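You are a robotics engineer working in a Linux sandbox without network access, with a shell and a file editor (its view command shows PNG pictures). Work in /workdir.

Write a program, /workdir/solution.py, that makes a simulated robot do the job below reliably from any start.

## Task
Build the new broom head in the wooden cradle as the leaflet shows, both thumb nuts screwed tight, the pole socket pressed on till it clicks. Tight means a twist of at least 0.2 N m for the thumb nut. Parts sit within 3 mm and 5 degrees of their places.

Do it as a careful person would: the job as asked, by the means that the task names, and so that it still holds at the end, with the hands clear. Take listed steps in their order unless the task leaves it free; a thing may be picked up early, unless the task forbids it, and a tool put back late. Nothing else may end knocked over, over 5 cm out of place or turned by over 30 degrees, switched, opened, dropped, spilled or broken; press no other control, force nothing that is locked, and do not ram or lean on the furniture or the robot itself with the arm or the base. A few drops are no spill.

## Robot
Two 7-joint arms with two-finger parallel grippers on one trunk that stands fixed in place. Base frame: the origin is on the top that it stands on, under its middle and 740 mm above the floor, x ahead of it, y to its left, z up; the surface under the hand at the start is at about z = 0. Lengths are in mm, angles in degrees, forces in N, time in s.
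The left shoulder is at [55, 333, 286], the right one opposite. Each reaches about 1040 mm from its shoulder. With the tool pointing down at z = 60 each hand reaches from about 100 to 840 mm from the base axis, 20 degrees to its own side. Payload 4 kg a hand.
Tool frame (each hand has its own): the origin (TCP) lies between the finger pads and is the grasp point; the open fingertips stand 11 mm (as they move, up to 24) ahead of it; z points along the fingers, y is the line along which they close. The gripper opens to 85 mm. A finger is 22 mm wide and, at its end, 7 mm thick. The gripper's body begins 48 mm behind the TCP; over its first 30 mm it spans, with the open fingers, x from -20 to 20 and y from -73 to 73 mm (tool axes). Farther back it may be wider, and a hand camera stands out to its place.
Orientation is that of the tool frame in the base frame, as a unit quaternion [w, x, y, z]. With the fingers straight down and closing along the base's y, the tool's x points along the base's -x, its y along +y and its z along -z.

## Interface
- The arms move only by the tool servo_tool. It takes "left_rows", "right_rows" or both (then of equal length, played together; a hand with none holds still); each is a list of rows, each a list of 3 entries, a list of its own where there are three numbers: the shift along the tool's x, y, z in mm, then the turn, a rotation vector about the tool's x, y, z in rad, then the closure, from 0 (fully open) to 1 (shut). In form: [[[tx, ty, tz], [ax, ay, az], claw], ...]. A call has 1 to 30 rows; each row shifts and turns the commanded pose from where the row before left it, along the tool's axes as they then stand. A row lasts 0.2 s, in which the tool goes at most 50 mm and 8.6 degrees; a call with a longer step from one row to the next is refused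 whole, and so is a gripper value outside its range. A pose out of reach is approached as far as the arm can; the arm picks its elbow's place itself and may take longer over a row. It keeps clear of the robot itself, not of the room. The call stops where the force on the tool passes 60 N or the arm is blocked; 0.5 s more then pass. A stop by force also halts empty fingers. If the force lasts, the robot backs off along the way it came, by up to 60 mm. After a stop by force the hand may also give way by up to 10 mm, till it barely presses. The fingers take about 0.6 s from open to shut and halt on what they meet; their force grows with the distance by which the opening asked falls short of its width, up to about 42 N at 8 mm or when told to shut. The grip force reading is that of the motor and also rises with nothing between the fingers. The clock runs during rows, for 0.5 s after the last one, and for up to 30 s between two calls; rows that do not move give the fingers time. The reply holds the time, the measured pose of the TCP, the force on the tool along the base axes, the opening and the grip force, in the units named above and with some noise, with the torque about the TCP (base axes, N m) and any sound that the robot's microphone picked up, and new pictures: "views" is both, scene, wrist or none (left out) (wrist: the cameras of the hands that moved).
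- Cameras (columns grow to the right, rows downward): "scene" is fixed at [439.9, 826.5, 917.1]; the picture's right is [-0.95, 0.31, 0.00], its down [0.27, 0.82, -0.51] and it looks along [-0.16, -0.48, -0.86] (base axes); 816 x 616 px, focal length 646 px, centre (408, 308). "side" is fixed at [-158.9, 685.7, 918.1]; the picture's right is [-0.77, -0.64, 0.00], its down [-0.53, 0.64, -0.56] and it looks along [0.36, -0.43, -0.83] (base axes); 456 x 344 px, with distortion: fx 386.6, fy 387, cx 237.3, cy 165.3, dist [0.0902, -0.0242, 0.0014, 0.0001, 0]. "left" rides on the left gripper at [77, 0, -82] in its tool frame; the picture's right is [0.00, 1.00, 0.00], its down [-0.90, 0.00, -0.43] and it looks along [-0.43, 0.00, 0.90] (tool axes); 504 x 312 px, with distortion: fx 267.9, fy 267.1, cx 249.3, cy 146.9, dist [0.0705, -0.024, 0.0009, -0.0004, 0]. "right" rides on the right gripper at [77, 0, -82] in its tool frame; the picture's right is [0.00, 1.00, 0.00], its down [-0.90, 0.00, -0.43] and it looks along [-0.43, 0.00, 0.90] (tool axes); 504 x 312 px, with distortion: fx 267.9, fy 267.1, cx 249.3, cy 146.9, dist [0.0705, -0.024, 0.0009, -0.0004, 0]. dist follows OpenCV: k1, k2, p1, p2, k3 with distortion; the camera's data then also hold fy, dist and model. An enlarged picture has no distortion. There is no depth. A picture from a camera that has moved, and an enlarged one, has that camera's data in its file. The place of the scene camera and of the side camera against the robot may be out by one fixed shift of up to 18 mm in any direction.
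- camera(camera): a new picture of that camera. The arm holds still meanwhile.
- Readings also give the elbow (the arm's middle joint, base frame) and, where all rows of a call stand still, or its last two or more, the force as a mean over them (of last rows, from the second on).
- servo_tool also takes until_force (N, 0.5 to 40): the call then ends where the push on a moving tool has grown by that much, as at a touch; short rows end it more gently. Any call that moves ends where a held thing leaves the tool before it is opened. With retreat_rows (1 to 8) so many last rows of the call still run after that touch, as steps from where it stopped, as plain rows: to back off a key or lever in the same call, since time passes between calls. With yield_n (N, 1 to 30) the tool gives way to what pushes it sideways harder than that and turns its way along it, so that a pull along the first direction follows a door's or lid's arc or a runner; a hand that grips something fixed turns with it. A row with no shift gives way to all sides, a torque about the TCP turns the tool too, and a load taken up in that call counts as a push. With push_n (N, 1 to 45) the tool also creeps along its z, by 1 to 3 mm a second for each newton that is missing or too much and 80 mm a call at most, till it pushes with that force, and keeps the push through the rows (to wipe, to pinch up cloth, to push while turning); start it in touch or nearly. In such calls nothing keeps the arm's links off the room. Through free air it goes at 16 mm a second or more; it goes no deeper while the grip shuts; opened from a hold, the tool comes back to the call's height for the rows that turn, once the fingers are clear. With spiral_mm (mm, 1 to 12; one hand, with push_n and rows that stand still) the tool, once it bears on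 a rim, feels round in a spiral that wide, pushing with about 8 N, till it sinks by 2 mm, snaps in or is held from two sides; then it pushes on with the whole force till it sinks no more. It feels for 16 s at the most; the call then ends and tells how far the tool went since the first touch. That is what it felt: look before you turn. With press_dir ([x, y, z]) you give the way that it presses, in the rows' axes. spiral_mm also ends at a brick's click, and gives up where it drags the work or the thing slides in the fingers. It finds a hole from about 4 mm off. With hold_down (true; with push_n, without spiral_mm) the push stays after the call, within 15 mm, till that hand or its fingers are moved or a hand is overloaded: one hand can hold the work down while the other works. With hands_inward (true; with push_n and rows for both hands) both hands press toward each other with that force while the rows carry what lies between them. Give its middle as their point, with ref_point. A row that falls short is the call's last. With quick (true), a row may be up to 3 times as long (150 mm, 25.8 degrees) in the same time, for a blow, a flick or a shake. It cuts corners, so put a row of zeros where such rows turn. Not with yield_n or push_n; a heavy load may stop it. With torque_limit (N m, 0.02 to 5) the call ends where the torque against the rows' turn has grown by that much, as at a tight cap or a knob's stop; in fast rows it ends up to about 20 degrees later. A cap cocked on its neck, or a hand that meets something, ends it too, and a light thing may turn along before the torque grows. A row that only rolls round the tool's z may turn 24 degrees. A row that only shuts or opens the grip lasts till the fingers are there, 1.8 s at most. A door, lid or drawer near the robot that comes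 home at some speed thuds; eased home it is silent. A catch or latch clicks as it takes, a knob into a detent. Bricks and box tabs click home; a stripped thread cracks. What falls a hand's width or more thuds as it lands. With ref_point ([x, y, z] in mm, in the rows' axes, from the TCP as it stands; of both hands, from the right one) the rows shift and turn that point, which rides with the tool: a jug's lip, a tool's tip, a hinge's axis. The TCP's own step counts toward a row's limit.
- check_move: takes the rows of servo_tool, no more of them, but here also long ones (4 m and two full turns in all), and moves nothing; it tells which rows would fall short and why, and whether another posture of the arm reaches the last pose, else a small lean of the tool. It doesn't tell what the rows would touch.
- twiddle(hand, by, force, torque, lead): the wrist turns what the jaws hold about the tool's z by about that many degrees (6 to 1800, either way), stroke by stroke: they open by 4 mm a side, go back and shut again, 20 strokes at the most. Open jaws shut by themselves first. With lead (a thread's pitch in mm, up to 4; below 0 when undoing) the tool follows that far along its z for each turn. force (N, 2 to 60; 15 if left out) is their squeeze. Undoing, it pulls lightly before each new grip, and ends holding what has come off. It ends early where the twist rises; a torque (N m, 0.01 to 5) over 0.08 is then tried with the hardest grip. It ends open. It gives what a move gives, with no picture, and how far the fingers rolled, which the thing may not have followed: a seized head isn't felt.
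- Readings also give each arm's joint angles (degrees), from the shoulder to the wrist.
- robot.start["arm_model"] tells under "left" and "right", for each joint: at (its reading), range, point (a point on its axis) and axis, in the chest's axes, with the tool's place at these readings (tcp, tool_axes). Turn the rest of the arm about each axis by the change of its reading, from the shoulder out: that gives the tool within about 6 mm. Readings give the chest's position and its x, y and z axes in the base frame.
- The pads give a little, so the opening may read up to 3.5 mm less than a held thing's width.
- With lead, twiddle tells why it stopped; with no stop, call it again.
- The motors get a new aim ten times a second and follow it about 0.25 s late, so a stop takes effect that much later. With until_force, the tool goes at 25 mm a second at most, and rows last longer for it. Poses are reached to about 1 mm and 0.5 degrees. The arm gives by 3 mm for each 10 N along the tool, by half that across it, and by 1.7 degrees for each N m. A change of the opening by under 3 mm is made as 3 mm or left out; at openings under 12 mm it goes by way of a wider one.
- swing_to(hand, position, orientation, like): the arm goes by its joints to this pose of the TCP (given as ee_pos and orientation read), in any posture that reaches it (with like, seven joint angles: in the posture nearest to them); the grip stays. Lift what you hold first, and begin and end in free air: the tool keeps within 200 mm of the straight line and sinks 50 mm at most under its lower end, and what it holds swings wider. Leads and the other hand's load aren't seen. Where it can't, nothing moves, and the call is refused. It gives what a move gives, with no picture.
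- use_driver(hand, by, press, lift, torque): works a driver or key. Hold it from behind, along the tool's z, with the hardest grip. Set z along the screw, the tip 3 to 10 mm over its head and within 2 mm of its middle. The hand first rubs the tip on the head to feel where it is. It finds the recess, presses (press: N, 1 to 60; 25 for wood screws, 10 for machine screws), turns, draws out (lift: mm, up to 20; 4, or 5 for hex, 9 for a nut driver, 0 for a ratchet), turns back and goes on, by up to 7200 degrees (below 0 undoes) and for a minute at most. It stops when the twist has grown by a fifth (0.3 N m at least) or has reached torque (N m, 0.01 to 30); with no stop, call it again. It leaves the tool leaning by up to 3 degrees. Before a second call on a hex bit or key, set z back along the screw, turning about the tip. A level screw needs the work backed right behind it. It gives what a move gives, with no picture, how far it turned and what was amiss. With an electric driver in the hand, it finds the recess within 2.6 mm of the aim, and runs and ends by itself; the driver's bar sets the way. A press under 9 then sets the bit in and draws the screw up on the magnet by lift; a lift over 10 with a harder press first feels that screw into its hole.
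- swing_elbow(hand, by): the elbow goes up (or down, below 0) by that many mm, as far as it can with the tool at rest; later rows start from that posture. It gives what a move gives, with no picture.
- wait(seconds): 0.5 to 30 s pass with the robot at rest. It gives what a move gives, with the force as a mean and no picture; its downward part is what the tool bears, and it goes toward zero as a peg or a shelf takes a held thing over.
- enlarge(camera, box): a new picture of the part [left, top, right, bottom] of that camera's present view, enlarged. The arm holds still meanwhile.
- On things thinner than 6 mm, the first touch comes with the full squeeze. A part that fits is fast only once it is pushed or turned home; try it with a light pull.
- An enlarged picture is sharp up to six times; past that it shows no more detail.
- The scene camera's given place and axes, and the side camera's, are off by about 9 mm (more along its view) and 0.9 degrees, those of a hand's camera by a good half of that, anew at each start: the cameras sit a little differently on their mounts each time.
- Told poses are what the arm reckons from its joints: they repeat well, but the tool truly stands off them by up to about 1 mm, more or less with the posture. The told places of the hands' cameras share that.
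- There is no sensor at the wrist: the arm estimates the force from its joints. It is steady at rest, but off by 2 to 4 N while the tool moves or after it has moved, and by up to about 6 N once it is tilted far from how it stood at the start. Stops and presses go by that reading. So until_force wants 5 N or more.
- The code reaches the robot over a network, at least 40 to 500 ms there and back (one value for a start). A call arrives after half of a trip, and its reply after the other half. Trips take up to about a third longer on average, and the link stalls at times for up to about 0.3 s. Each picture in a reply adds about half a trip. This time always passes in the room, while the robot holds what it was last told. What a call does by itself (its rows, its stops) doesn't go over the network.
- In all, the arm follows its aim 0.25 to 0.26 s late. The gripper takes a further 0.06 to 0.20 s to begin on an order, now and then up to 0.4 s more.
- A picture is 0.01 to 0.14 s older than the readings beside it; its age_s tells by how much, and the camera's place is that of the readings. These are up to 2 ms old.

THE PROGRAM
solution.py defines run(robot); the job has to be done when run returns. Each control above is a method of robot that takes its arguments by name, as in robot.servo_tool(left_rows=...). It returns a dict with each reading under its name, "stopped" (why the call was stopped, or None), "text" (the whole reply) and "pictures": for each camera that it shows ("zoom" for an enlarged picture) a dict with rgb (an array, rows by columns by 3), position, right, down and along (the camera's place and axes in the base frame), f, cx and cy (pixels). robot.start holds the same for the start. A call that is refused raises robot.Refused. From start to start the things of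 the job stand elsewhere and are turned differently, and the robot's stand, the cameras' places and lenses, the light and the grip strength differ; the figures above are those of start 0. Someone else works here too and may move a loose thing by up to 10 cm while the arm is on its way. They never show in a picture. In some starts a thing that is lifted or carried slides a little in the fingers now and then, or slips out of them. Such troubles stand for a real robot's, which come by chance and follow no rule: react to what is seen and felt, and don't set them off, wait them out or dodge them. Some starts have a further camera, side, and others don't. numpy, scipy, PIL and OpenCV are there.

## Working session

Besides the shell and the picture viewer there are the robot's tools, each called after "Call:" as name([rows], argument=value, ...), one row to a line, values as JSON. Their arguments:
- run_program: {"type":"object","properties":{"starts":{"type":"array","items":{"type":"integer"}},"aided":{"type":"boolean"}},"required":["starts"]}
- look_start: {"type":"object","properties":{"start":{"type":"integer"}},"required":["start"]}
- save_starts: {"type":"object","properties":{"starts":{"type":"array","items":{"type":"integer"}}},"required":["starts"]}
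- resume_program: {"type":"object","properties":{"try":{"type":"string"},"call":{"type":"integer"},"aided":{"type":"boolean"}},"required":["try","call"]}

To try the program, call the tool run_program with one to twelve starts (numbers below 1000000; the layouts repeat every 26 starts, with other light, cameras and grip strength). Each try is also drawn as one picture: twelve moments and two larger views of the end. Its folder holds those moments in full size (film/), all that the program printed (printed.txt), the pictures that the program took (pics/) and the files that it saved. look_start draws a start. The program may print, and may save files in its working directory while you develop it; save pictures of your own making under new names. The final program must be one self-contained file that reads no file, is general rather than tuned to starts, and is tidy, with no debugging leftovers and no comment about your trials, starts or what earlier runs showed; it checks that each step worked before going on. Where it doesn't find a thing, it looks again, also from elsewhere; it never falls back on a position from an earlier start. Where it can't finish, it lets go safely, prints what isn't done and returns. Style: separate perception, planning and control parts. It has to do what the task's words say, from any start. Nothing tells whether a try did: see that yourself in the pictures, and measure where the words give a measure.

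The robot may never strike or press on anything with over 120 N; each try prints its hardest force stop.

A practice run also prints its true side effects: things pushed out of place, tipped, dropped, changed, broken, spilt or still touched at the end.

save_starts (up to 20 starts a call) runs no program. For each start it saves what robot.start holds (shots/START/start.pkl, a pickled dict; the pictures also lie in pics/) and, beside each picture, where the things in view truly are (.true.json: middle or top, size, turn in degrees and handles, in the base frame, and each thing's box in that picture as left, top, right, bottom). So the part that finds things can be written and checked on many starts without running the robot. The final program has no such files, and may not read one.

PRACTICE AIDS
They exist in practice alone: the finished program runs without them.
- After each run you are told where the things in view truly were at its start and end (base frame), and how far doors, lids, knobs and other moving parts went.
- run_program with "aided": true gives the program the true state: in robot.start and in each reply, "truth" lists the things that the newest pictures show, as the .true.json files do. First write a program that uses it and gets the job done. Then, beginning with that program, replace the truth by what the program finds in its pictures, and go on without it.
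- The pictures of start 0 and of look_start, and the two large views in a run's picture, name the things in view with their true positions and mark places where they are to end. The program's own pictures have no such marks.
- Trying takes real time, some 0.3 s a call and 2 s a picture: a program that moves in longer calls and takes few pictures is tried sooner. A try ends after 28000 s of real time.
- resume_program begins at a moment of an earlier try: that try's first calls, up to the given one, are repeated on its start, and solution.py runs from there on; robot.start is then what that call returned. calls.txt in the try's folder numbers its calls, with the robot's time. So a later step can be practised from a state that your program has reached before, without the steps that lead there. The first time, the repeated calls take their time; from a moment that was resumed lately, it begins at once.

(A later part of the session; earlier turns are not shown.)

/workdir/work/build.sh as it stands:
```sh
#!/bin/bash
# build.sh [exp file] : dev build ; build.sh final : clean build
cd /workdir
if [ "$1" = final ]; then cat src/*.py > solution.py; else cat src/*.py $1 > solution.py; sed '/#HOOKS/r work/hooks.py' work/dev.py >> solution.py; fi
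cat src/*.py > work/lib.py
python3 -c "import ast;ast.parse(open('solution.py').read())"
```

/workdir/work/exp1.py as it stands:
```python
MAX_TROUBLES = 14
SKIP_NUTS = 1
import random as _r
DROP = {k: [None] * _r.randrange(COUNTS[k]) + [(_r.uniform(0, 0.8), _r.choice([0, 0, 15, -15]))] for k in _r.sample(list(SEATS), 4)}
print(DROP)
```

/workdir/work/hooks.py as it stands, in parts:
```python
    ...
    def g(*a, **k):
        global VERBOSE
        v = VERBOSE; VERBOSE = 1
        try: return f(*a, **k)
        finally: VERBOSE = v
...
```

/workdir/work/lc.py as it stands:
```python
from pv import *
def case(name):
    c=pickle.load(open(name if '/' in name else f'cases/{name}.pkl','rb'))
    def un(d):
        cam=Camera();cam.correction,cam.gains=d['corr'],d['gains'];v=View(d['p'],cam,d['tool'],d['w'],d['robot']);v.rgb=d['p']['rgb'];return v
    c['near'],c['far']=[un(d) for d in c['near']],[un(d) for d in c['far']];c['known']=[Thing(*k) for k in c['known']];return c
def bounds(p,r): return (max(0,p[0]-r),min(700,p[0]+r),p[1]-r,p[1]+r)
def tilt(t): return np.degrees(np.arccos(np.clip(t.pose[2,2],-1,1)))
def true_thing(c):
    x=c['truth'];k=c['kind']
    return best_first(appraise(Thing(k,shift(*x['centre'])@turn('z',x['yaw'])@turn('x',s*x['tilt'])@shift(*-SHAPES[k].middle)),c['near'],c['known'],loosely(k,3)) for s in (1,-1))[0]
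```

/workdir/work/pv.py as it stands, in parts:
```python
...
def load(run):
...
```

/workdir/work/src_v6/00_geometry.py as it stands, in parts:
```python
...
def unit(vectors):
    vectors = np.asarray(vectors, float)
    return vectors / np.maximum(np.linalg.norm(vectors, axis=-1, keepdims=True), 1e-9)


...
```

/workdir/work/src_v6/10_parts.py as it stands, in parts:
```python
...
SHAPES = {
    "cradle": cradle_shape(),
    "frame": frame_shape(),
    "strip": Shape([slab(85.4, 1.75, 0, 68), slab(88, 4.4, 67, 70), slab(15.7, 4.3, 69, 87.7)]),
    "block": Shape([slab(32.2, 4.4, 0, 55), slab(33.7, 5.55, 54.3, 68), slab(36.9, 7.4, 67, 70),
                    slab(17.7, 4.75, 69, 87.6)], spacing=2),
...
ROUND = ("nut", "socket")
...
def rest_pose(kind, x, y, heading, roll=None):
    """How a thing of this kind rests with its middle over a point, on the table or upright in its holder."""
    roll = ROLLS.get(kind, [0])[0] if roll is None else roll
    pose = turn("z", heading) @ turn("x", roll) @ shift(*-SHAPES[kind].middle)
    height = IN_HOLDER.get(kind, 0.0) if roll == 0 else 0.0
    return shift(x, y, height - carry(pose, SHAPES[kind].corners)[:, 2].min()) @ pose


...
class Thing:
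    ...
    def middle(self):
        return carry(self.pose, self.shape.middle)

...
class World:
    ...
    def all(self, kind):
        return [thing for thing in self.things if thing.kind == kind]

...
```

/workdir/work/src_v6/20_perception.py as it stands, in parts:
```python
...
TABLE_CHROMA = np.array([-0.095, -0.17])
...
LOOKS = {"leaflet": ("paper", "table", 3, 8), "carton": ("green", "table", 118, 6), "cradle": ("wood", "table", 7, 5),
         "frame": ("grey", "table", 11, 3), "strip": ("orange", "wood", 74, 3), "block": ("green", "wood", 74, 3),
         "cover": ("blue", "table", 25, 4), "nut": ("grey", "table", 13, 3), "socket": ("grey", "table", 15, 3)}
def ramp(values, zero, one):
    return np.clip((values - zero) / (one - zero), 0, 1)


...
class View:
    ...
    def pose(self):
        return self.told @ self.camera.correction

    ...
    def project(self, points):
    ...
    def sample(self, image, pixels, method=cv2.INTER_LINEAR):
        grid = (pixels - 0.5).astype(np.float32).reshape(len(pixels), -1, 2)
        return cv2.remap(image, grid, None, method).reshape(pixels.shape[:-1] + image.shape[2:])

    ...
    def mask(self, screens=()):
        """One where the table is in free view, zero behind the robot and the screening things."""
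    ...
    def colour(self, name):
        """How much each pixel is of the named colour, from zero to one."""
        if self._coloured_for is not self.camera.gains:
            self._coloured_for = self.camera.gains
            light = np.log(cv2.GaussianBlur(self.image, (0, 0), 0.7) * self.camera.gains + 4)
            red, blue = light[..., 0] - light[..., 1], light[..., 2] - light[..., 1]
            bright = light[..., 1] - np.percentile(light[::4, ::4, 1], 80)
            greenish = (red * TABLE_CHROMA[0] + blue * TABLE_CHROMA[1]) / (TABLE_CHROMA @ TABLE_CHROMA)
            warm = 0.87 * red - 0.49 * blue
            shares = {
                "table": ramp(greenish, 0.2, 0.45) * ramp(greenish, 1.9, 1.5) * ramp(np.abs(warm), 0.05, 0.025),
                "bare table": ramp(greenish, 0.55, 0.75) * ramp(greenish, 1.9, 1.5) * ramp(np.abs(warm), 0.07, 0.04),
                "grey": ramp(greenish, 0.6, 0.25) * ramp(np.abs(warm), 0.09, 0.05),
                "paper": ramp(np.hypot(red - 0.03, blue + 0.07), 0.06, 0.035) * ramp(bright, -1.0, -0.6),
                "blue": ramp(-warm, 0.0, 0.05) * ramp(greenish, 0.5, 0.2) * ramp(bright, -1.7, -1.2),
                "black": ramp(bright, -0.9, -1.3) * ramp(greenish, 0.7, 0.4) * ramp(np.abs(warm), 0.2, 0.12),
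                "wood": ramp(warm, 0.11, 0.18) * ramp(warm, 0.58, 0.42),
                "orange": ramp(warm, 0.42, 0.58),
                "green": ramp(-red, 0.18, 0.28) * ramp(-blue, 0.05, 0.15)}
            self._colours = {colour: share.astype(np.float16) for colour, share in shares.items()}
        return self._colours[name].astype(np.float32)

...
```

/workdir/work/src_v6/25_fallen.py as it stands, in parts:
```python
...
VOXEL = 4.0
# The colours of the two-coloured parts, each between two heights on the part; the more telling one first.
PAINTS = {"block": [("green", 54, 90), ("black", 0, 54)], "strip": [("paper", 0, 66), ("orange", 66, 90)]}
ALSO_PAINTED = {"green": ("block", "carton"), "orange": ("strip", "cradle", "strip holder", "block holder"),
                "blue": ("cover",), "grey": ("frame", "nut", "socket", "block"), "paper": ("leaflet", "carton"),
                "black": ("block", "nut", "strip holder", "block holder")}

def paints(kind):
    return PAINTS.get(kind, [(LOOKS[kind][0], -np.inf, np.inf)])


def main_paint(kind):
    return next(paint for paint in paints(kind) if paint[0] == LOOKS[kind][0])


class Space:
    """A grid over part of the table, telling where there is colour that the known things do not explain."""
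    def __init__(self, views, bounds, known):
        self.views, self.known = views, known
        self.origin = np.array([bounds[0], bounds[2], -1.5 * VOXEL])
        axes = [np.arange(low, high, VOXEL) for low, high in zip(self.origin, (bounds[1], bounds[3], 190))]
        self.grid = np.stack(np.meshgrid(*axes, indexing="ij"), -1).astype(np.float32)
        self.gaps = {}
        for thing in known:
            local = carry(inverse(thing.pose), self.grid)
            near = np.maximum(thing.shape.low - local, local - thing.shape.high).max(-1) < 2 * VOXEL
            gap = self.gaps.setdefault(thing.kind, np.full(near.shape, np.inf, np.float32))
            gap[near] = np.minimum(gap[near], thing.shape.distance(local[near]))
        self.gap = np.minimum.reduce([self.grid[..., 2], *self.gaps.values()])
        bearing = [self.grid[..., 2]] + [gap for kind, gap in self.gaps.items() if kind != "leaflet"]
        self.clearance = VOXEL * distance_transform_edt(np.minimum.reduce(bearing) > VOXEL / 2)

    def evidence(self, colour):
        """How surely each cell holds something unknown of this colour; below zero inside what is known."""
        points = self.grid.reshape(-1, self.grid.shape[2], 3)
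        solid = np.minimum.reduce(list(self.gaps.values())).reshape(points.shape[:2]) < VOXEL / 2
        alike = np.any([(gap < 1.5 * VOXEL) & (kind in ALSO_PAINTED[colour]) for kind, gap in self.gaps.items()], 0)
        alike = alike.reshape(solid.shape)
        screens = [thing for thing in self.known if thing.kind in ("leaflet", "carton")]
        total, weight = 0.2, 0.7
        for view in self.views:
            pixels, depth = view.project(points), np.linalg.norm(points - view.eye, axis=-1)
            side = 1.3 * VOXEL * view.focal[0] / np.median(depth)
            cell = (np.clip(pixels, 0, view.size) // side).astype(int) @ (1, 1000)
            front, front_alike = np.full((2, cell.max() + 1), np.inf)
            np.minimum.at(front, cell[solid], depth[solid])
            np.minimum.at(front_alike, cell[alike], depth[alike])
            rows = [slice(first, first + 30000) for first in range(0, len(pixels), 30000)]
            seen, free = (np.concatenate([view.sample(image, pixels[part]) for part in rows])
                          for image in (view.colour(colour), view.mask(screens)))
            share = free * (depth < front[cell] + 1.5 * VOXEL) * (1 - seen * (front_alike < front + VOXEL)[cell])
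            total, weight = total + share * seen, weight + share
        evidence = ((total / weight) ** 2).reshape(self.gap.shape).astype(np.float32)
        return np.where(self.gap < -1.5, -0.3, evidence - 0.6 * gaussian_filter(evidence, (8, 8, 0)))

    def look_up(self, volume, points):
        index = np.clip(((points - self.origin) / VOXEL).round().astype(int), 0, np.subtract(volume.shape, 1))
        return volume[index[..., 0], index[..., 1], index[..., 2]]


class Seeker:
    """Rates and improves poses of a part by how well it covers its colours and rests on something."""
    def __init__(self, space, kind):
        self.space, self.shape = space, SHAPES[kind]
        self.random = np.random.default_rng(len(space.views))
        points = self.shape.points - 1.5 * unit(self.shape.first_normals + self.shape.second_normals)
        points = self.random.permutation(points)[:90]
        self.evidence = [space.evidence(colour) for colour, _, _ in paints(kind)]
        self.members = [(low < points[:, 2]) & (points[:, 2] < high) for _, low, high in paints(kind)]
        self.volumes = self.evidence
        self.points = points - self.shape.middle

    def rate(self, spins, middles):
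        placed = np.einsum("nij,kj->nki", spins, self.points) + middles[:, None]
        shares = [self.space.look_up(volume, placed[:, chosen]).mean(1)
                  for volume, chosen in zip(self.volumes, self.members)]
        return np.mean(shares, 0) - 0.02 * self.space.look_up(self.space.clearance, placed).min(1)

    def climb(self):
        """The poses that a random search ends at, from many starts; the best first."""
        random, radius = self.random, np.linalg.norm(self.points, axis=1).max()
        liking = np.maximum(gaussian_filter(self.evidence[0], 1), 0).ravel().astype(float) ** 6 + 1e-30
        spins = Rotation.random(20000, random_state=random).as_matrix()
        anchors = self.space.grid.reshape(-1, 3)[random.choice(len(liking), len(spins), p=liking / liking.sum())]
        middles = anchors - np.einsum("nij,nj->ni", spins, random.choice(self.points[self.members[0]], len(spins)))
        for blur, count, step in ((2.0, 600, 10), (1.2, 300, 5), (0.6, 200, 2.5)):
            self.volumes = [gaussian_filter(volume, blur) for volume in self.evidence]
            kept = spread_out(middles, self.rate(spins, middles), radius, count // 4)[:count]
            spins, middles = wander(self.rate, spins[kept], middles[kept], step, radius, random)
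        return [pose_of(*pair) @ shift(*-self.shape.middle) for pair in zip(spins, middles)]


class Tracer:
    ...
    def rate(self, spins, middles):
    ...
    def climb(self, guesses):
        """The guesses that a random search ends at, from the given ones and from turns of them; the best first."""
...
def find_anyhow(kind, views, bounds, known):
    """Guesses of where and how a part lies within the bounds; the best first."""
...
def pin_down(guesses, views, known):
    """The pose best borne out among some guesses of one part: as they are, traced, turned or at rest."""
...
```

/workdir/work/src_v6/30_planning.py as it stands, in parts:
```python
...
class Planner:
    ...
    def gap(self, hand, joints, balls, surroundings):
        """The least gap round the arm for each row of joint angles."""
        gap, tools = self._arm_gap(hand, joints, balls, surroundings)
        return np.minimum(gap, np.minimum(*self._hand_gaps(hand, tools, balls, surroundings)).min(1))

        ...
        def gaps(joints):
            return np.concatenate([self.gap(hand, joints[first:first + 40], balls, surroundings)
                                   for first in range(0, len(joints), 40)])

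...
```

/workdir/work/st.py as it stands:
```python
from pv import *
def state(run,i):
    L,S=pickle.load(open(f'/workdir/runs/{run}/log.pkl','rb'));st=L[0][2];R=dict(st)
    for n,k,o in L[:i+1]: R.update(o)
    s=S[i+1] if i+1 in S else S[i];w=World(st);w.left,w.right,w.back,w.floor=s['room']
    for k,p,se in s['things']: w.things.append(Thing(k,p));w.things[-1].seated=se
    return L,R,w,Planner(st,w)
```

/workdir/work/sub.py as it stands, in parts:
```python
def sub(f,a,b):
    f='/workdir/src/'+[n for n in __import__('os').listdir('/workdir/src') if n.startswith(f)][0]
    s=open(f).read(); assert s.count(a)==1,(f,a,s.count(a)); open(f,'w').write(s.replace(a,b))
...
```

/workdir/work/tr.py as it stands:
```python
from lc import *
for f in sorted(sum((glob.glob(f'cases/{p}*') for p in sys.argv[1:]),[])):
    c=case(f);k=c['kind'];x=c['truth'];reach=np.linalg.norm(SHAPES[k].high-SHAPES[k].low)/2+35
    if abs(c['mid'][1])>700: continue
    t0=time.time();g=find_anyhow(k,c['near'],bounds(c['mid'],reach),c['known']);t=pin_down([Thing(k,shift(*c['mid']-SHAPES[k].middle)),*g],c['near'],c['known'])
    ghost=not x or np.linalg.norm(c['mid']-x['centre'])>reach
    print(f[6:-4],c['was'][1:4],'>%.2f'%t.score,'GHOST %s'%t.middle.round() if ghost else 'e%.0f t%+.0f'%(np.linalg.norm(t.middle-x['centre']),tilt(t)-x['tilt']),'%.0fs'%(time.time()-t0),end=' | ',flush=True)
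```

View /workdir/work/m.png

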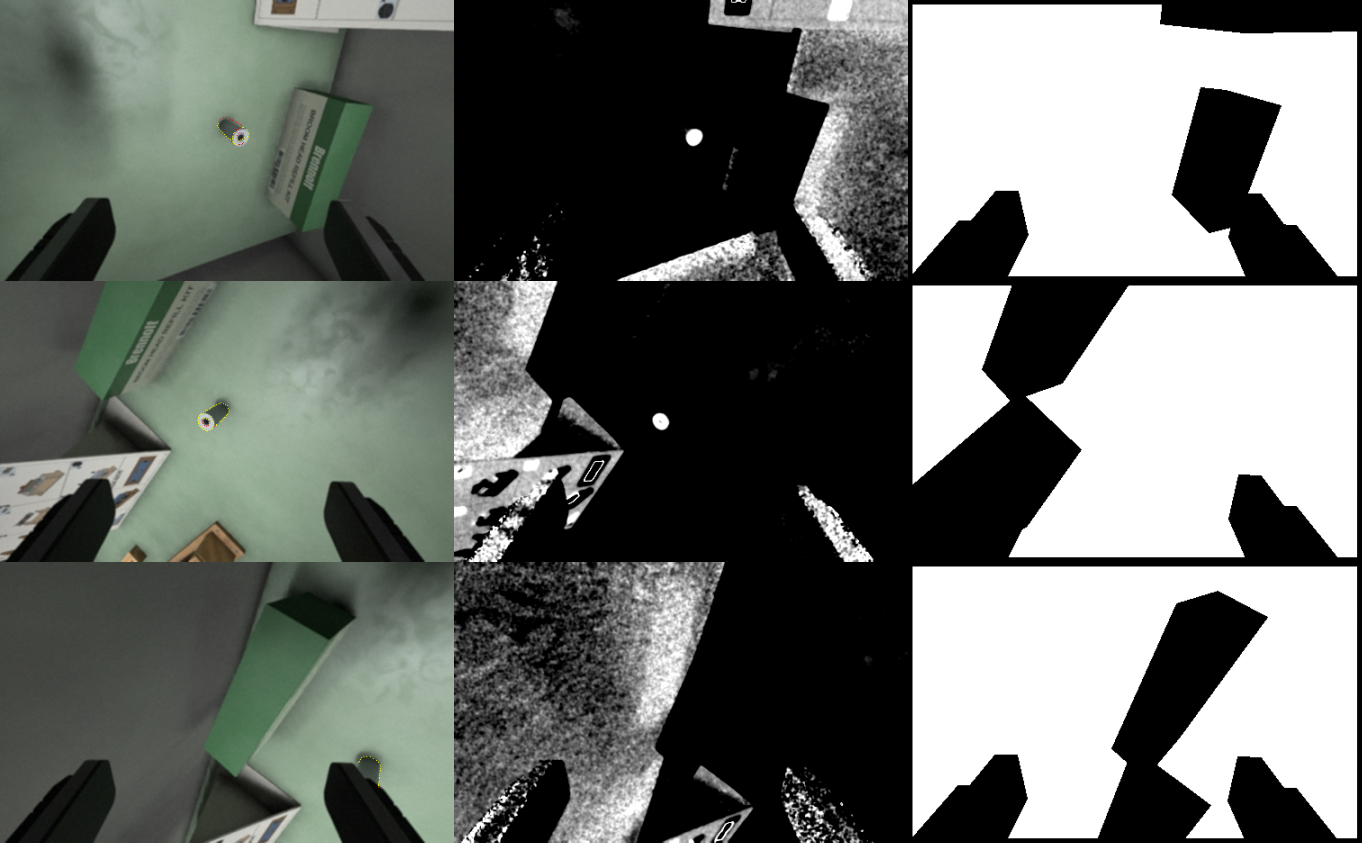

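```bash
cd /workdir/work; cat > q2.py <<'E'
from st import *
vs=pickle.load(open('/tmp/v286.pkl','rb'))
for v in vs:
    if v.zoom: continue
    light = np.log(cv2.GaussianBlur(v.image, (0, 0), 0.7) * v.camera.gains + 4)
    red, blue = light[..., 0] - light[..., 1], light[..., 2] - light[..., 1]
    bright = light[..., 1] - np.percentile(light[::4, ::4, 1], 80)
    greenish = (red * TABLE_CHROMA[0] + blue * TABLE_CHROMA[1]) / (TABLE_CHROMA @ TABLE_CHROMA)
    warm = 0.87 * red - 0.49 * blue
    d=unit((v.eye-[492,-70,0])*[1,1,0])*13
    P=v.project(np.array([[492,-70,z]+d for z in (10,30,48)]))
    if v.sample(v.mask(),P).min()>.5: print(v.i,*(v.sample(a.astype(np.float32),P) for a in (bright,greenish,warm)))
E
python3 q2.py; ls cases | sed 's/_.*//' | sort | uniq -c; cat cases.py
```

```text
491 [-0.83 -0.66 -0.57] [0.99 0.69 0.55] [-0.03 -0.02 -0.02]
494 [-1.   -0.78 -0.72] [0.96 0.9  0.73] [-0.04 -0.02 -0.03]
500 [-0.92 -0.57 -0.55] [1.16 1.1  1.  ] [-0.04 -0.03 -0.03]
503 [-0.89 -0.55 -0.51] [1.14 1.02 0.94] [-0.03 -0.02 -0.02]
511 [-0.89 -0.71 -0.62] [0.72 0.56 0.46] [-0.01 -0.01 -0.01]
524 [-0.55 -0.54 -0.1 ] [0.99 0.81 0.28] [-0.03 -0.03 -0.01]
534 [-0.89 -0.64 -0.55] [1.   0.83 0.78] [-0.04 -0.04 -0.04]
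      3 block
      6 cover
     13 frame
     32 nut
      6 socket
     24 strip
"""extract small cases (views + known + true pose) for the fallen finder from logs: cases.py RUN..."""
from st import *
import re,os
os.makedirs('cases',exist_ok=True)
for run in sys.argv[1:]:
    L,views,_=load(run);txt=open(f'/workdir/runs/{run}/notes.txt').read();last=0;first=True
    for m in re.finditer(r'\[(\d+)\] (?:make_sure \[(.*?)\] -> (\S+)|(find_fallen)|let_go|examine)',txt):
        i=int(m[1])
        if not m[2]: last=i;first=True;continue
        mid=np.array(m[2].split(),float);kind=(re.search(r'find_fallen (\w+)',txt[m.end():]) or [0,'TROUBLE'])[1]
        vs=[v for v in views if last<v.i<=i and hasattr(v,'things')];last=i
        near=[v for v in vs if v.i>i-16 and 285<np.linalg.norm(v.eye-mid)<315]
        zs=[v for j,v in enumerate(near) if v.zoom or j+1==len(near) or not near[j+1].zoom]
        far=[v for v in vs if v not in near and not v.zoom][-3:] if first else [];first=False
        T=[x for v in views if abs(v.i-i)<12 for x in v.truth if KIND.get(x['name'])==kind]
        if not zs or kind=='TROUBLE': continue
        x=min(T,key=lambda x:np.linalg.norm(mid-x['centre'])) if T else None
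        if x and any(np.linalg.norm(t.middle-x['centre'])<8 for t in zs[-1].things if t.kind==kind): x=None
        def pack(v):
            n,k,o=L[v.i];return dict(p=list(o['pictures'].values())[0],tool=v.tool,w=v.w,robot=v.robot,corr=v.camera.correction,gains=v.camera.gains)
        pickle.dump(dict(kind=kind,mid=mid,was=m[3],near=[pack(v) for v in zs],far=[pack(v) for v in far],known=[(t.kind,t.pose) for t in zs[-1].things],truth=x),open(f'cases/{kind}_{run.split("start")[1]}_{i}.pkl','wb'))
    del L,views,vs,near,zs,far
```

```bash
cd /workdir/work; cat sub.py; python3 - <<'E'
from sub import *
sub('20','''                "grey": ramp(greenish, 0.6, 0.25) * ramp(np.abs(warm), 0.09, 0.05),
''','''                "grey": ramp(greenish, 0.6, 0.25) * neutral,
                "steel": np.maximum(ramp(greenish, 0.6, 0.25), ramp(bright, -0.35, -0.6)) * neutral,
''')
sub('20','''            shares = {
''','''            neutral = ramp(np.abs(warm), 0.09, 0.05)
            shares = {
''')
sub('25','''# The colours of the two-coloured parts, each between two heights on the part; the more telling one first.
PAINTS = {"block": [("green", 54, 90), ("black", 0, 54)], "strip": [("paper", 0, 66), ("orange", 66, 90)]}
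''','''# The colours that parts show from the side, each between two heights on the part; the more telling one first.
PAINTS = {"block": [("green", 54, 90), ("black", 0, 54)], "strip": [("paper", 0, 66), ("orange", 66, 90)],
          "socket": [("steel", -1, 61)]}
''')
sub('25','''"black": ("block", "nut", "strip holder", "block holder")}''','''"black": ("block", "nut", "strip holder", "block holder"), "steel": tuple(SHAPES)}''')
sub('25','''    return next(paint for paint in paints(kind) if paint[0] == LOOKS[kind][0])''','''    return max(paints(kind), key=lambda paint: paint[0] == LOOKS[kind][0])''')
E
./build.sh exp1.py 2>/dev/null; cd /workdir; work/build.sh work/exp1.py; cd work; cat > q3.py <<'E'
from lc import *
vs=pickle.load(open('/tmp/v286.pkl','rb'));known=vs[0].things
for name,sel,b in (('first',vs[:2],(217,740,-339,181)),('all',vs[:2]+[v for v in vs if 511<=v.i<=537],(0,740,-495,1010))):
    t0=time.time();g=find_anyhow('socket',sel,b,known)
    print(name,[(x.middle.round().tolist(),round(x.score,2),round(tilt(x))) for x in g[:10]],time.time()-t0)
t=pin_down([x for x in g if np.linalg.norm(x.middle-[492,-70,30])<40],vs[:2],known);print(t.middle,tilt(t),t.score)
for f in sorted(glob.glob('cases/socket*')):
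    c=case(f)
    if c['far'] and c['truth']:
        p=c['truth']['centre'];g=find_anyhow('socket',c['far'],bounds(p,260),c['known']);print(f,p,[(x.middle.round().tolist(),round(x.score,2)) for x in g[:4]])
E
python3 q3.py; python3 tr.py socket
```

```text
def sub(f,a,b):
    f='/workdir/src/'+[n for n in __import__('os').listdir('/workdir/src') if n.startswith(f)][0]
    s=open(f).read(); assert s.count(a)==1,(f,a,s.count(a)); open(f,'w').write(s.replace(a,b))
def cut(f,a,b,new):
    """replace from a up to (not including) b"""
    f='/workdir/src/'+[n for n in __import__('os').listdir('/workdir/src') if n.startswith(f)][0]
    s=open(f).read(); assert s.count(a)==1,(f,a,s.count(a)); i=s.index(a); j=s.index(b,i+1) if b else len(s); open(f,'w').write(s[:i]+new+s[j:])
first [([492.0, -72.0, 32.0], np.float64(0.55), 180), ([492.0, -72.0, 32.0], np.float64(0.54), 180), ([492.0, -72.0, 35.0], np.float64(0.48), 2), ([492.0, -72.0, 36.0], np.float64(0.45), 3), ([764.0, 6.0, 27.0], np.float64(0.16), 105), ([720.0, -124.0, 124.0], np.float64(0.14), 118), ([732.0, -43.0, 122.0], np.float64(0.14), 116), ([729.0, -80.0, 121.0], np.float64(0.13), 118), ([681.0, -141.0, 152.0], np.float64(0.13), 136), ([727.0, -100.0, 121.0], np.float64(0.13), 119)] 3.0372750759124756
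all [([47.0, -8.0, 11.0], np.float64(0.36), 106), ([54.0, -8.0, 23.0], np.float64(0.33), 76), ([68.0, -15.0, 37.0], np.float64(0.31), 45), ([62.0, -20.0, 29.0], np.float64(0.3), 140), ([61.0, -18.0, 36.0], np.float64(0.3), 151), ([51.0, -30.0, 33.0], np.float64(0.24), 130), ([68.0, 392.0, 36.0], np.float64(0.23), 168), ([323.0, -408.0, 22.0], np.float64(0.23), 58), ([61.0, -21.0, 29.0], np.float64(0.23), 123), ([66.0, 392.0, 34.0], np.float64(0.21), 22)] 14.175580501556396
socket_275_551 .90 >0.89 e1 t-0 5s | socket_275_586 .84 >0.84 e1 t-0 5s | socket_275_624 .90 >0.89 e1 t-0 5s | socket_277_709 .65 >0.65 e1 t+1 6s | socket_279_488 .77 >0.76 e1 t+0 5s | socket_289_687 .85 >0.85 e0 t-0 5s | Traceback (most recent call last):
  File "/workdir/work/q3.py", line 6, in <module>
    t=pin_down([x for x in g if np.linalg.norm(x.middle-[492,-70,30])<40],vs[:2],known);print(t.middle,tilt(t),t.score)
  File "/workdir/work/lib.py", line 1029, in pin_down
    kind = guesses[0].kind
           ~~~~~~~^^^
IndexError: list index out of range
```

```bash
cd /workdir/work; python3 - <<'E'
from sub import *
sub('20','np.maximum(ramp(greenish, 0.6, 0.25), ramp(bright, -0.35, -0.6))','np.maximum(ramp(greenish, 0.6, 0.25), 0.7 * ramp(bright, -0.35, -0.6))')
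sub('25','''        self.gap = np.minimum.reduce([self.grid[..., 2], *self.gaps.values()])
''','''        self.gap = np.minimum.reduce([self.grid[..., 2], *self.gaps.values()])
        for *centre, radius in (ball for ball in views[0].robot if ball[2] < 200):
            self.gap = np.minimum(self.gap, np.linalg.norm(self.grid - np.float32(centre), axis=-1) - radius - 20)
''')
E
cd /workdir; work/build.sh work/exp1.py; cd work; sed -i 's/round(x.score,2)/round(float(x.score),2)/g' q3.py; python3 q3.py
```

```text
first [([492.0, -72.0, 35.0], 0.42, 1), ([492.0, -72.0, 36.0], 0.39, 1), ([494.0, -73.0, 33.0], 0.32, 7), ([492.0, -77.0, 36.0], 0.32, 12), ([495.0, -76.0, 36.0], 0.25, 19), ([687.0, -147.0, 146.0], 0.15, 50), ([682.0, -149.0, 151.0], 0.13, 46), ([721.0, -131.0, 123.0], 0.13, 116), ([694.0, -141.0, 140.0], 0.12, 74), ([692.0, -146.0, 140.0], 0.11, 47)] 3.3550431728363037
all [([170.0, -426.0, 22.0], 0.17, 108), ([257.0, -409.0, 30.0], 0.16, 22), ([182.0, -423.0, 27.0], 0.16, 72), ([176.0, -426.0, 21.0], 0.16, 87), ([176.0, -423.0, 29.0], 0.15, 67), ([210.0, -426.0, 21.0], 0.15, 81), ([209.0, -431.0, 20.0], 0.15, 103), ([224.0, -425.0, 23.0], 0.15, 124), ([223.0, -424.0, 30.0], 0.14, 130), ([212.0, -424.0, 26.0], 0.14, 74)] 15.017533779144287Traceback (most recent call last):
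  File "/workdir/work/q3.py", line 6, in <module>
    t=pin_down([x for x in g if np.linalg.norm(x.middle-[492,-70,30])<40],vs[:2],known);print(t.middle,tilt(t),t.score)
  File "/workdir/work/lib.py", line 1031, in pin_down
    kind = guesses[0].kind
           ~~~~~~~^^^
IndexError: list index out of range
```

```bash
cd /workdir/work; cat > q4.py <<'E'
from lc import *
vs=pickle.load(open('/tmp/v286.pkl','rb'));known=vs[0].things
sel=vs[:2]+[v for v in vs if 511<=v.i<=537]
sp=Space(sel,(0,740,-495,1010),known);sk=Seeker(sp,'socket');P=sk.climb()
G=[Thing('socket',p) for p in P];spots=[]
for i,g in enumerate(G):
    if all(np.linalg.norm(g.middle-s)>40 for s in spots): spots.append(g.middle);print(i,g.middle.round(),sk.rate(g.pose[None,:3,:3],g.middle[None]))
T=Thing('socket',rest_pose('socket',492,-71,0,180));print('true',sk.rate(T.pose[None,:3,:3],T.middle[None]))
e=sk.evidence[0];print([round(float(sp.look_up(e,np.array([492,-71,z]))),2) for z in range(0,70,8)])
cv2.imwrite('m.png',cv2.resize((e.max(2).clip(0,1)*255).astype(np.uint8),None,fx=3,fy=3))
E
python3 q4.py
```

```text
0 [ 216. -421.   22.] [0.43]
2 [ 426. -417.   35.] [0.43]
140 [ 256. -416.   32.] [0.41]
153 [ 172. -422.   24.] [0.41]
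159 [ 468. -418.   24.] [0.4]
170 [ 509. -418.   26.] [0.39]
true [0.34]
[0.34, 0.44, 0.45, 0.48, 0.49, 0.72, 0.76, 0.68, 0.77]
```

View /workdir/work/m.png

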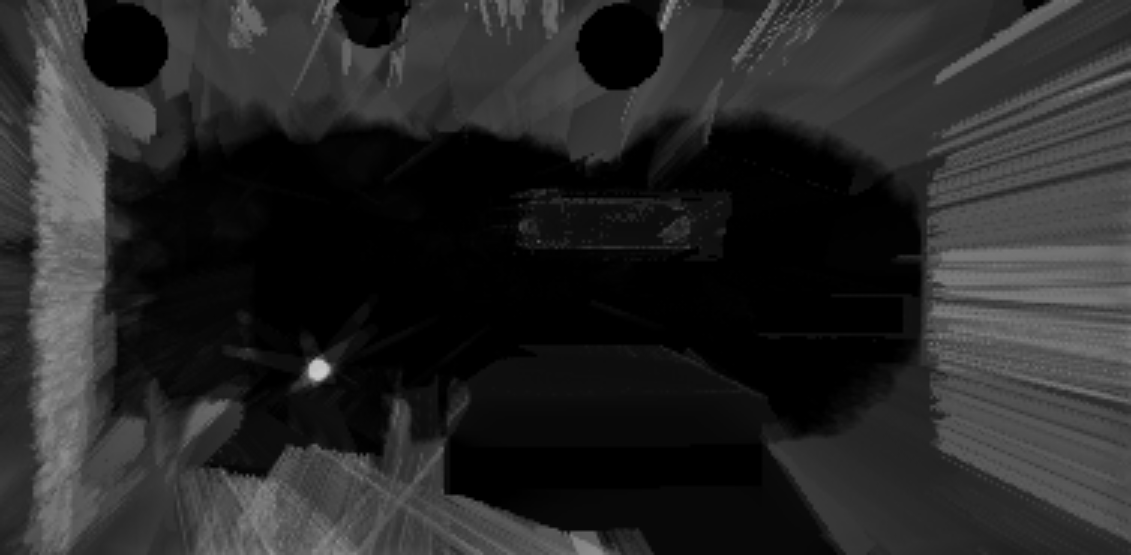

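```bash
cd /workdir/work; python3 - <<'E'
from sub import *
sub('25','''    def evidence(self, colour):
        """How surely each cell holds something unknown of this colour; below zero inside what is known."""''','''    def evidence(self, colour, small):
        """How surely each cell holds an unknown thing of this colour; below zero inside what is known."""''')
sub('25','''        return np.where(self.gap < -1.5, -0.3, evidence - 0.6 * gaussian_filter(evidence, (8, 8, 0)))''','''        around = gaussian_filter(evidence, (8, 8, 0))
        return np.where(self.gap < -1.5, -0.3, evidence - (1.0 if small else 0.6) * around)''')
sub('25','space.evidence(colour) for','space.evidence(colour, kind in ROUND) for')
sub('25','''        for blur, count, step in (''','''        spots = np.clip(self.space.gap[..., 0].size * (VOXEL / (4 * radius)) ** 2, 4, 16)
        for blur, count, step in (''')
sub('25','radius, count // 4)','radius, count // spots)')
E
cd /workdir; work/build.sh work/exp1.py; cd work; python3 q4.py; python3 q3.py
```

```text
0 [494. -70.  35.] [0.35]
12 [ 428. -415.   35.] [0.25]
24 [ 212. -418.   24.] [0.24]
35 [ 256. -414.   34.] [0.23]
58 [ 501. -413.   33.] [0.21]
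70 [ 541. -415.   28.] [0.21]
79 [ 376. -418.   33.] [0.2]
82 [ 353. 1032.   22.] [0.2]
83 [734. -59. 114.] [0.2]
84 [ 597. -415.   18.] [0.2]
128 [ 123. -422.   28.] [0.19]
142 [ 450. 1028.   17.] [0.17]
145 [ 642. -414.   22.] [0.17]
156 [ 682. -149.  152.] [0.16]
157 [748.   6.  22.] [0.16]
158 [775.  63.  17.] [0.16]
178 [ 725. -149.  110.] [0.15]
180 [ 685. -417.   25.] [0.15]
188 [ 302. 1030.   16.] [0.14]
199 [ 720. -207.  109.] [0.13]
true [0.31]
[0.32, 0.41, 0.43, 0.46, 0.46, 0.68, 0.73, 0.64, 0.74]
first [([492.0, -72.0, 35.0], 0.41, 2), ([493.0, -72.0, 30.0], 0.33, 9), ([493.0, -66.0, 35.0], 0.26, 14), ([486.0, -66.0, 38.0], 0.21, 29), ([493.0, -65.0, 31.0], 0.15, 133), ([579.0, -255.0, 127.0], 0.12, 69), ([689.0, -153.0, 144.0], 0.11, 46), ([682.0, -148.0, 151.0], 0.1, 136), ([682.0, -152.0, 150.0], 0.1, 46), ([728.0, -68.0, 122.0], 0.1, 117)] 3.16995906829834
all [([492.0, -72.0, 35.0], 0.42, 3), ([492.0, -72.0, 35.0], 0.4, 4), ([491.0, -72.0, 34.0], 0.39, 5), ([216.0, -408.0, 21.0], 0.17, 134), ([256.0, -404.0, 31.0], 0.14, 26), ([467.0, -409.0, 21.0], 0.12, 78), ([192.0, -418.0, 23.0], 0.11, 119), ([193.0, -425.0, 24.0], 0.11, 119), ([212.0, -424.0, 26.0], 0.11, 73), ([200.0, -426.0, 21.0], 0.11, 76)] 14.590779304504395
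[492.03 -71.92  30.83] 180.0 0.85976624
cases/socket_275_551.pkl [329.0, -452.0, 15.0] [([329.0, -451.0, 16.0], 0.44), ([329.0, -451.0, 16.0], 0.44), ([330.0, -451.0, 16.0], 0.43), ([331.0, -449.0, 19.0], 0.36)]
cases/socket_275_586.pkl [273.0, -487.0, 15.0] [([273.0, -488.0, 16.0], 0.47), ([272.0, -487.0, 16.0], 0.45), ([273.0, -486.0, 16.0], 0.42), ([274.0, -486.0, 19.0], 0.42)]
cases/socket_275_624.pkl [305.0, -437.0, 15.0] [([306.0, -434.0, 18.0], 0.39), ([310.0, -435.0, 25.0], 0.34), ([305.0, -432.0, 34.0], 0.32), ([309.0, -437.0, 31.0], 0.3)]
cases/socket_277_709.pkl [110.0, 83.0, 15.0] [([109.0, 81.0, 16.0], 0.41), ([109.0, 83.0, 15.0], 0.37), ([114.0, 85.0, 18.0], 0.37), ([111.0, 85.0, 16.0], 0.36)]
cases/socket_279_488.pkl [321.0, -239.0, 15.0] [([324.0, -238.0, 19.0], 0.45), ([323.0, -238.0, 18.0], 0.44), ([323.0, -238.0, 16.0], 0.43), ([323.0, -238.0, 17.0], 0.42)]
cases/socket_289_687.pkl [293.0, -353.0, 15.0] [([295.0, -355.0, 14.0], 0.43), ([292.0, -355.0, 16.0], 0.41), ([297.0, -350.0, 16.0], 0.41), ([295.0, -350.0, 17.0], 0.39)]
```

```bash
cd /workdir/work; (python3 tr.py nut > a.txt 2>&1 &) ; python3 cases.py 036_start296 036_start288 036_start292; python3 nn.py 036_start296 | cut -c1-2500 | sed -n '3,30p'
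```

```text
 ts[41]
 in.75e1.2 in.74e1.3 pick[51]l0 td0.4 ex.84e1.0 True h 0.0 r162
 in.76E[-2.0,0.7,0.2] in.80E[-2.1,-0.2,0.1] pick[75]l0 {[77]    186s/173 servo l [393.9, 306.3, 308.4] w 85.1 j7 -95.2 F[0.0, -0.1, 0.1] M[0.03, 0.13, 0.06]   heard: thud, thud} {[78] DROPPED at [393.9 306.4 308.4]} [78]bring TROUBLE the part slipped out of the fingers letgo ex.76e1.0 {[103] make_sure [361.4 280.8  42.3] -> 0.61 [366.5 296.9  38. ] TRUE-EST [-2.5  0.1 -1. ] tilt 33/33} {[103] find_fallen strip True} {[103] plan drag left 4.9 w0 10s} in.69E[-2.4,0.5,-1.0] in.73E[-2.0,1.0,-1.0] {[110]    253s/276 servo l [342.7, 284.8, 142.5] w 0.0 j7 -8.9 F[-0.1, -1.4, 0.4] M[0.12, -0.03, 0.11]} {[111]    254s/277 servo l [343.3, 284.8, 113.0] w 0.0 j7 -8.8 F[-1.5, -2.1, 0.7] M[0.29, -0.14, 0.07]} {[112]    257s/278 servo l [342.4, 284.9, 99.9] w 0.0 j7 -8.8 F[-1.4, -0.4, 1.1] M[-0.03, -0.23, -0.09] {'until_force': 6} stopped in row 9 (left hand): the force on the tool changed by as much as was asked; the commanded pose now } {[113]    258s/279 servo l [342.4, 285.0, 99.3] w 0.0 j7 -8.9 F[-3.1, 0.0, 6.1] M[-0.01, -0.31, -0.01]} {[114]    261s/280 servo l [386.0, 250.6, 97.1] w 0.0 j7 -13.5 F[-2.3, 0.6, -1.0] M[-0.21, -0.25, 0.2] {'until_force': 18}} {[132] make_sure [362.  295.2  47.6] -> None} {[142] make_sure [375.7 299.5  85.2] -> 0.62 [366.8 294.8  34.9] TRUE-EST [0.2 1.2 0.1] tilt 38/34} {[142] find_fallen strip True} False h inf r357
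 {[142] plan drag left 5.2 w0 6s} in.67e0.4 in.63e0.9 {[149]    339s/374 servo l [343.1, 284.2, 138.6] w 0.0 j7 -9.2 F[-1.8, -1.7, 0.8] M[0.25, -0.26, 0.19]} {[150]    340s/374 servo l [343.5, 284.2, 109.1] w 0.0 j7 -9.3 F[-1.2, -0.8, 0.2] M[-0.02, -0.11, 0.07]} {[151]    343s/376 servo l [344.2, 284.1, 87.6] w 0.0 j7 -9.5 F[-2.2, -0.9, 0.5] M[-0.03, -0.27, 0.09] {'until_force': 6}} {[152]    344s/376 servo l [344.6, 284.2, 84.7] w 0.0 j7 -9.5 F[-2.3, -0.9, 0.4] M[0.0, -0.24, 0.23]} {[153]    346s/377 servo l [385.6, 248.6, 84.6] w 0.0 j7 -14.2 F[-2.2, -0.5, -1.2] M[0.11, -0.27, 0.04] {'until_force': 18}} {[169] make_sure [380.7 286.4  19.8] -> 0.63 [385.5 301.4  10.6] TRUE-EST [-1.5 -0.4  0.4] tilt 78/77} {[169] find_fallen strip True} False h inf r412
 {[169] plan drag left 7.8 w0 4s} in.72e0.8 in.71e1.2 {[176]    393s/424 servo l [379.9, 287.7, 82.3] w 0.0 j7 5.4 F[-1.3, 1.1, -0.9] M[-0.18, -0.2, 0.08]} {[177]    394s/425 servo l [379.1, 288.0, 52.7] w 0.0 j7 7.5 F[-1.3, -0.8, 0.7] M[-0.08, -0.19, 0.06]} {[178]    397s/427 servo l [379.8, 287.5, 39.4] w 0.0 j7 8.2 F[-1.5, -0.4, 1.3] M[0.13, -0.2, 0.09] {'until_force': 6} stopped in row 10 (left hand): the force on the tool changed by as much as was asked; the commanded pose now lie} {[179]    398s/427 servo l [379.8, 287.6, 39.4] w 0.0 j7 8.2 F[-2.5, 0.0, 8.4] M[0.13, -0.1, 0.08]} {[180]    400s/430 servo l [408.8, 240.7, 36.0] w 0.0 j7 1.6 F[-2.2, 0.5, -0.4] M[-0.15, -0.2, -0.02] {'until_force': 18}} {[198] make_sure [382.6 293.2  46.5] -> 0.62 [389.7 295.7  10.4] TRUE-EST [-1.7 -0.7  0.6] tilt 83/82} {[198] find_fallen strip True} False h inf r470
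 {[198] plan other hand left 17.7 w31.4 4s} in.79e1.8 in.76E[-2.1,-0.5,0.6] pick[210]l15 {[210]    REFUSED swing_to {'position': array([422.8, 159.8, 315.4]), 'like': array([ -5.5,  20.6,   0. ,  97. , -41.2,  84.6,  30.5])} it found no way there; nothing moved} wa.67e1.8 {[228] hand_over right w 3.8 t 502} wa.79E[-0.8,-0.4,-2.1] {[247] hand_over left w 9.0 t 540} li.71e1.7 td1.7 ex.79e0.8 True h 0.0 r571
 in.86e1.2 in.81e1.0 pick[276]l0 li.76E[-2.3,1.3,0.6] td0.5 ex.74e1.1 True h 0.0 r599
 in.72e0.6 in.75e0.9 pick[305]l15 li.67e1.5 td12.3 ~ td0.6 ex.77e1.0 True h 0.0 r637
 in.82e1.3 in.82e1.5 pick[335]l0 {[337]    668s/648 servo l [346.1, 412.5, 237.9] w 84.8 j7 -72.4 F[-1.3, -0.3, -0.6] M[-0.05, -0.09, -0.04]   heard: thud} {[338] DROPPED at [346.1 412.5 237.9]} letgo ex.82e1.4 {[361] make_sure [415.5 368.4  33.2] -> 0.61 [401.4 363.4   6.2] TRUE-EST [-0.4  0.6 -0.2] tilt 87/87} {[361] find_fallen block True} {[361] plan drag left 6.0 w0 3s} in.79e1.0 in.81e1.5 pick[373]l0 li.80e1.0 td0.8 ex.75e1.2 True h 0.0 r729
 {[389] plan drag left 6.0 w0 3s} in.72e0.2 in.72e0.3 {[397]    776s/739 servo l [402.9, 369.8, 80.5] w 0.0 j7 36.1 F[-0.6, 0.8, -0.2] M[-0.11, -0.16, 0.16]} {[398]    778s/740 servo l [403.0, 369.8, 51.5] w 0.0 j7 35.9 F[-2.5, -1.0, 0.2] M[0.01, -0.53, 0.18]} {[399]    780s/741 servo l [402.9, 369.7, 36.6] w 0.0 j7 35.8 F[-1.3, -1.6, -0.2] M[0.22, -0.12, 0.16] {'until_force': 6} stopped in row 10 (left hand): the force on the tool changed by as much as was asked; the commanded pose now } {[400]    781s/742 servo l [403.0, 369.7, 36.5] w 0.0 j7 35.8 F[-2.8, -1.3, 7.1] M[0.14, -0.15, 0.17]} {[401]    785s/745 servo l [417.5, 292.3, 36.3] w 0.0 j7 25.3 F[-3.5, 1.4, 8.4] M[-0.04, -0.23, 0.07] {'until_force': 18}} {[419] make_sure [419.1 288.5   7.6] -> None} {[430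] make_sure [421.1 291.1  19.9] -> None} {[471] make_sure [394.4 323.1  41.3] -> None} {[471] find_fallen block False} False h inf r926
 [471]bring TROUBLE no block was found that a hand can take letgo ex.74e1.7 ts[483]missing ['block'] cr0.35 le0.22 ca0.25 co0.33 st0.00 bl0.00 so0.44 nu0.61 nu0.52 fr0.74 st0.79 bl0.74 bl0.77 bl0.75 ts[511] letgo ex.78e1.2 {[534] make_sure [422.2 287.2  13.3] -> None} {[544] make_sure [443.9 324.8  24.9] -> None} {[572] find_fallen block False} letgo ex.77e1.4 ts[586]missing ['block'] cr0.35 le0.22 ca0.25 co0.33 st0.00 bl0.00 so0.44 nu0.61 nu0.52 fr0.77 st0.79 bl0.74 bl0.77 bl0.75 ts[613] letgo ex.79e1.3 {[636] make_sure [423.  293.7  14.9] -> 0.63 [421.9 295.4   5.9] TRUE-EST [-1.9  0.6  0.1] tilt 87/87} {[636] find_fallen block True} {[636] plan other hand left 7.7 w67.4 3s} in.72e1.0 in.69e0.7 {[646] Error close_on off [-0.2 -0.1  0.1  0.1 -0.1 -0.2] w 73.9 67.4 tipz 3.6 grasp [ -0.   12.6  55.6  71.2  71.2 -68. ]} [646]pick TROUBLE the fingers did not close on the block letgo ex.82e1.9 {[672] make_sure [420.2 294.2   4.8] -> 0.66 [420.3 294.8   5.9] TRUE-EST [-0.3  1.2  0.1] tilt 87/87} {[672] find_fallen block True} {[672] plan other hand left 7.7 w67.4 2s} in.71e1.3 in.73e0.8 {[682] Error close_on off [ 0.2 -0.1 -0.5  0.   0.  -0.4] w 73.9 67.4 tipz 4.2 grasp [ -0.   12.6  55.6  71.2  71.2 -68. ]} [682]pick TROUBLE the fingers did not close on the block letgo ex.82e1.7 {[708] make_sure [419.4 294.5   5.1] -> 0.60 [420.3 294.6   6.7] TRUE-EST [-1.3  1.4 -0.7] tilt 87/85} {[708] find_fallen block True} {[708] plan other hand right 7.1 w67.4 3s} in.81e1.5 in.79e1.5 pick[723]r15 wa.54e1.1 {[741] hand_over left w 9.9 t 1487} li.71E[-2.1,-0.0,0.6] td12.5 ~ td0. ex.79e1.1 True h 0.0 r1386
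 in.72e1.3 in.74e0.5 pick[768]l0 li.00E[-2.1,1.0,0.6] td36.6 ~ td-0.4 ex.65E[-2.3,0.1,-0.5] True h 0.0 r1418
 in.73e1.0 in.67e1.1 pick[797]l0 li.80E[-2.0,-0.6,0.6] td0.3 ex.72e1.2 [811]bring TROUBLE the nut does not sit in its place letgo ex.68e0.5 td3.5 ~ td-0. {[830] reseat done} ex.66E[-2.0,-0.2,-0.3] {[851] make_sure [299.9 106.6 125.7] -> 0.75 [300.5 107.  126.3] TRUE-EST [-1.5  0.  -0.3] tilt 0/0} {[851] find_fallen nut True} in.83e1.2 in.78e1.0 pick[863]l0 {[865]    1676s/1544 servo l [442.9, 77.2, 213.5] w 85.1 j7 2.1 F[-1.5, 0.2, 0.2] M[-0.01, -0.2, 0.12]   heard: thud} {[866] DROPPED at [442.9  77.2 213.5]} letgo ex.64e1.5 {[889] make_sure [428.7  40.5  12.9] -> 0.69 [427.9  38.1   8.7] TRUE-EST [-0.9  0.9 -0.7] tilt 0/0} {[889] find_fallen nut True} {[889] plan seat left 0.0 w26.8 1s} in.84e0.9 in.79e1.1 pick[901]l0 li.83e1.4 td1.4 ex.73e0.9 True h 0.6 r1621
 te.77e0.5 {[924] plan table left 0.0 w30 1s} in.61e1.9 in.72e1.5 pick[939]l0 {[941]    1801s/1647 servo l [487.5, -170.3, 174.2] w 85.1 j7 3.9 F[-2.2, -0.3, -0.4] M[0.02, -0.28, 0.11]   heard: thud} {[942] DROPPED at [ 487.5 -170.3  174.2]} letgo ex.61e0.6 {[967] make_sure [455.7 -89.   30.9] -> 0.89 [454.2 -89.1  30.7] TRUE-EST [-0.2  1.1 -0.7] tilt 0/0} {[967] find_fallen socket True} {[967] plan seat left 0.0 w30 1s} in.64e1.3 in.67e1.5 pick[982]l0 li.44E[0.1,2.4,0.4] td0. ex.80e1.2 True h 0.3 r1722
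 td0. {[1003]    1913s/1738 servo l [303.0, 209.0, 199.3] w 0.0 j7 4.0 F[-4.6, 3.8, 29.1] M[0.22, 0.3, 0.16] {'push_n': 30}  heard: snap} ex.73e0.8 None h 0.9
 ex.76e0.9 letgo
```

```bash
cd /workdir/work; python3 tr.py block_296 strip_296 strip_288 nut_292; echo; sleep 100; cat a.txt
```

```text
block_296_361 .61 >0.61 e1 t+0 13s | block_296_419 one >0.51 e1 t+0 16s | block_296_430 one >0.54 e1 t+0 14s | block_296_471 one >0.57 e1 t+0 16s | block_296_534 one >0.54 e1 t+0 15s | block_296_544 one >0.55 e1 t+0 15s | block_296_636 .63 >0.63 e2 t+0 15s | block_296_672 .66 >0.66 e1 t+0 15s | block_296_708 .60 >0.60 e2 t-2 14s | nut_292_491 .82 >0.82 e1 t+0 22s | strip_288_152 one >0.33 GHOST [318. 367.  85.] 12s | strip_288_156 one >0.00 GHOST [690. 467.  91.] 6s | strip_288_189 one >0.03 GHOST [ 247. -413.    4.] 7s | strip_288_192 one >0.03 GHOST [ 237. -409.    4.] 6s | strip_296_103 .61 >0.61 e3 t-0 19s | strip_296_132 one >0.57 e1 t-1 16s | strip_296_142 .62 >0.62 e1 t-4 17s | strip_296_169 .63 >0.63 e2 t-1 13s | strip_296_198 .62 >0.58 e3 t+0 18s | 
nut_275_436 .86 >0.86 e1 t+0 17s | nut_275_473 .88 >0.88 e1 t+0 18s | nut_276_572 .78 >0.79 e0 t+0 20s | nut_277_636 .80 >0.80 e1 t+0 20s | nut_278_1005 one >0.20 GHOST [ 436. -286.   14.] 12s | nut_278_1210 one >0.22 GHOST [ 434. -296.   31.] 20s | nut_278_1216 .56 >0.33 GHOST [ 521. -221.   15.] 14s | nut_278_1253 one >0.06 GHOST [ 545. -151.    9.] 14s | nut_278_1262 one >0.25 GHOST [336. -56.  85.] 17s | nut_278_1271 one >0.50 GHOST [339.   2.  67.] 14s | nut_278_1306 one >0.09 GHOST [ 545. -160.    9.] 13s | nut_278_1375 one >0.19 GHOST [ 413. -275.   46.] 16s | nut_278_791 .61 >0.59 GHOST [ 534. -357.   15.] 8s | nut_278_844 one >0.36 GHOST [ 709. -481.  121.] 13s | nut_278_850 one >0.37 GHOST [ 697. -548.  127.] 15s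 | nut_278_941 .57 >0.45 GHOST [528. -32.  21.] 15s | nut_278_973 .60 >0.38 GHOST [528. -35.  18.] 20s | nut_289_532 .77 >0.76 GHOST [ 575. -536.    8.] 16s | nut_289_598 .87 >0.87 e1 t+0 14s | 
```

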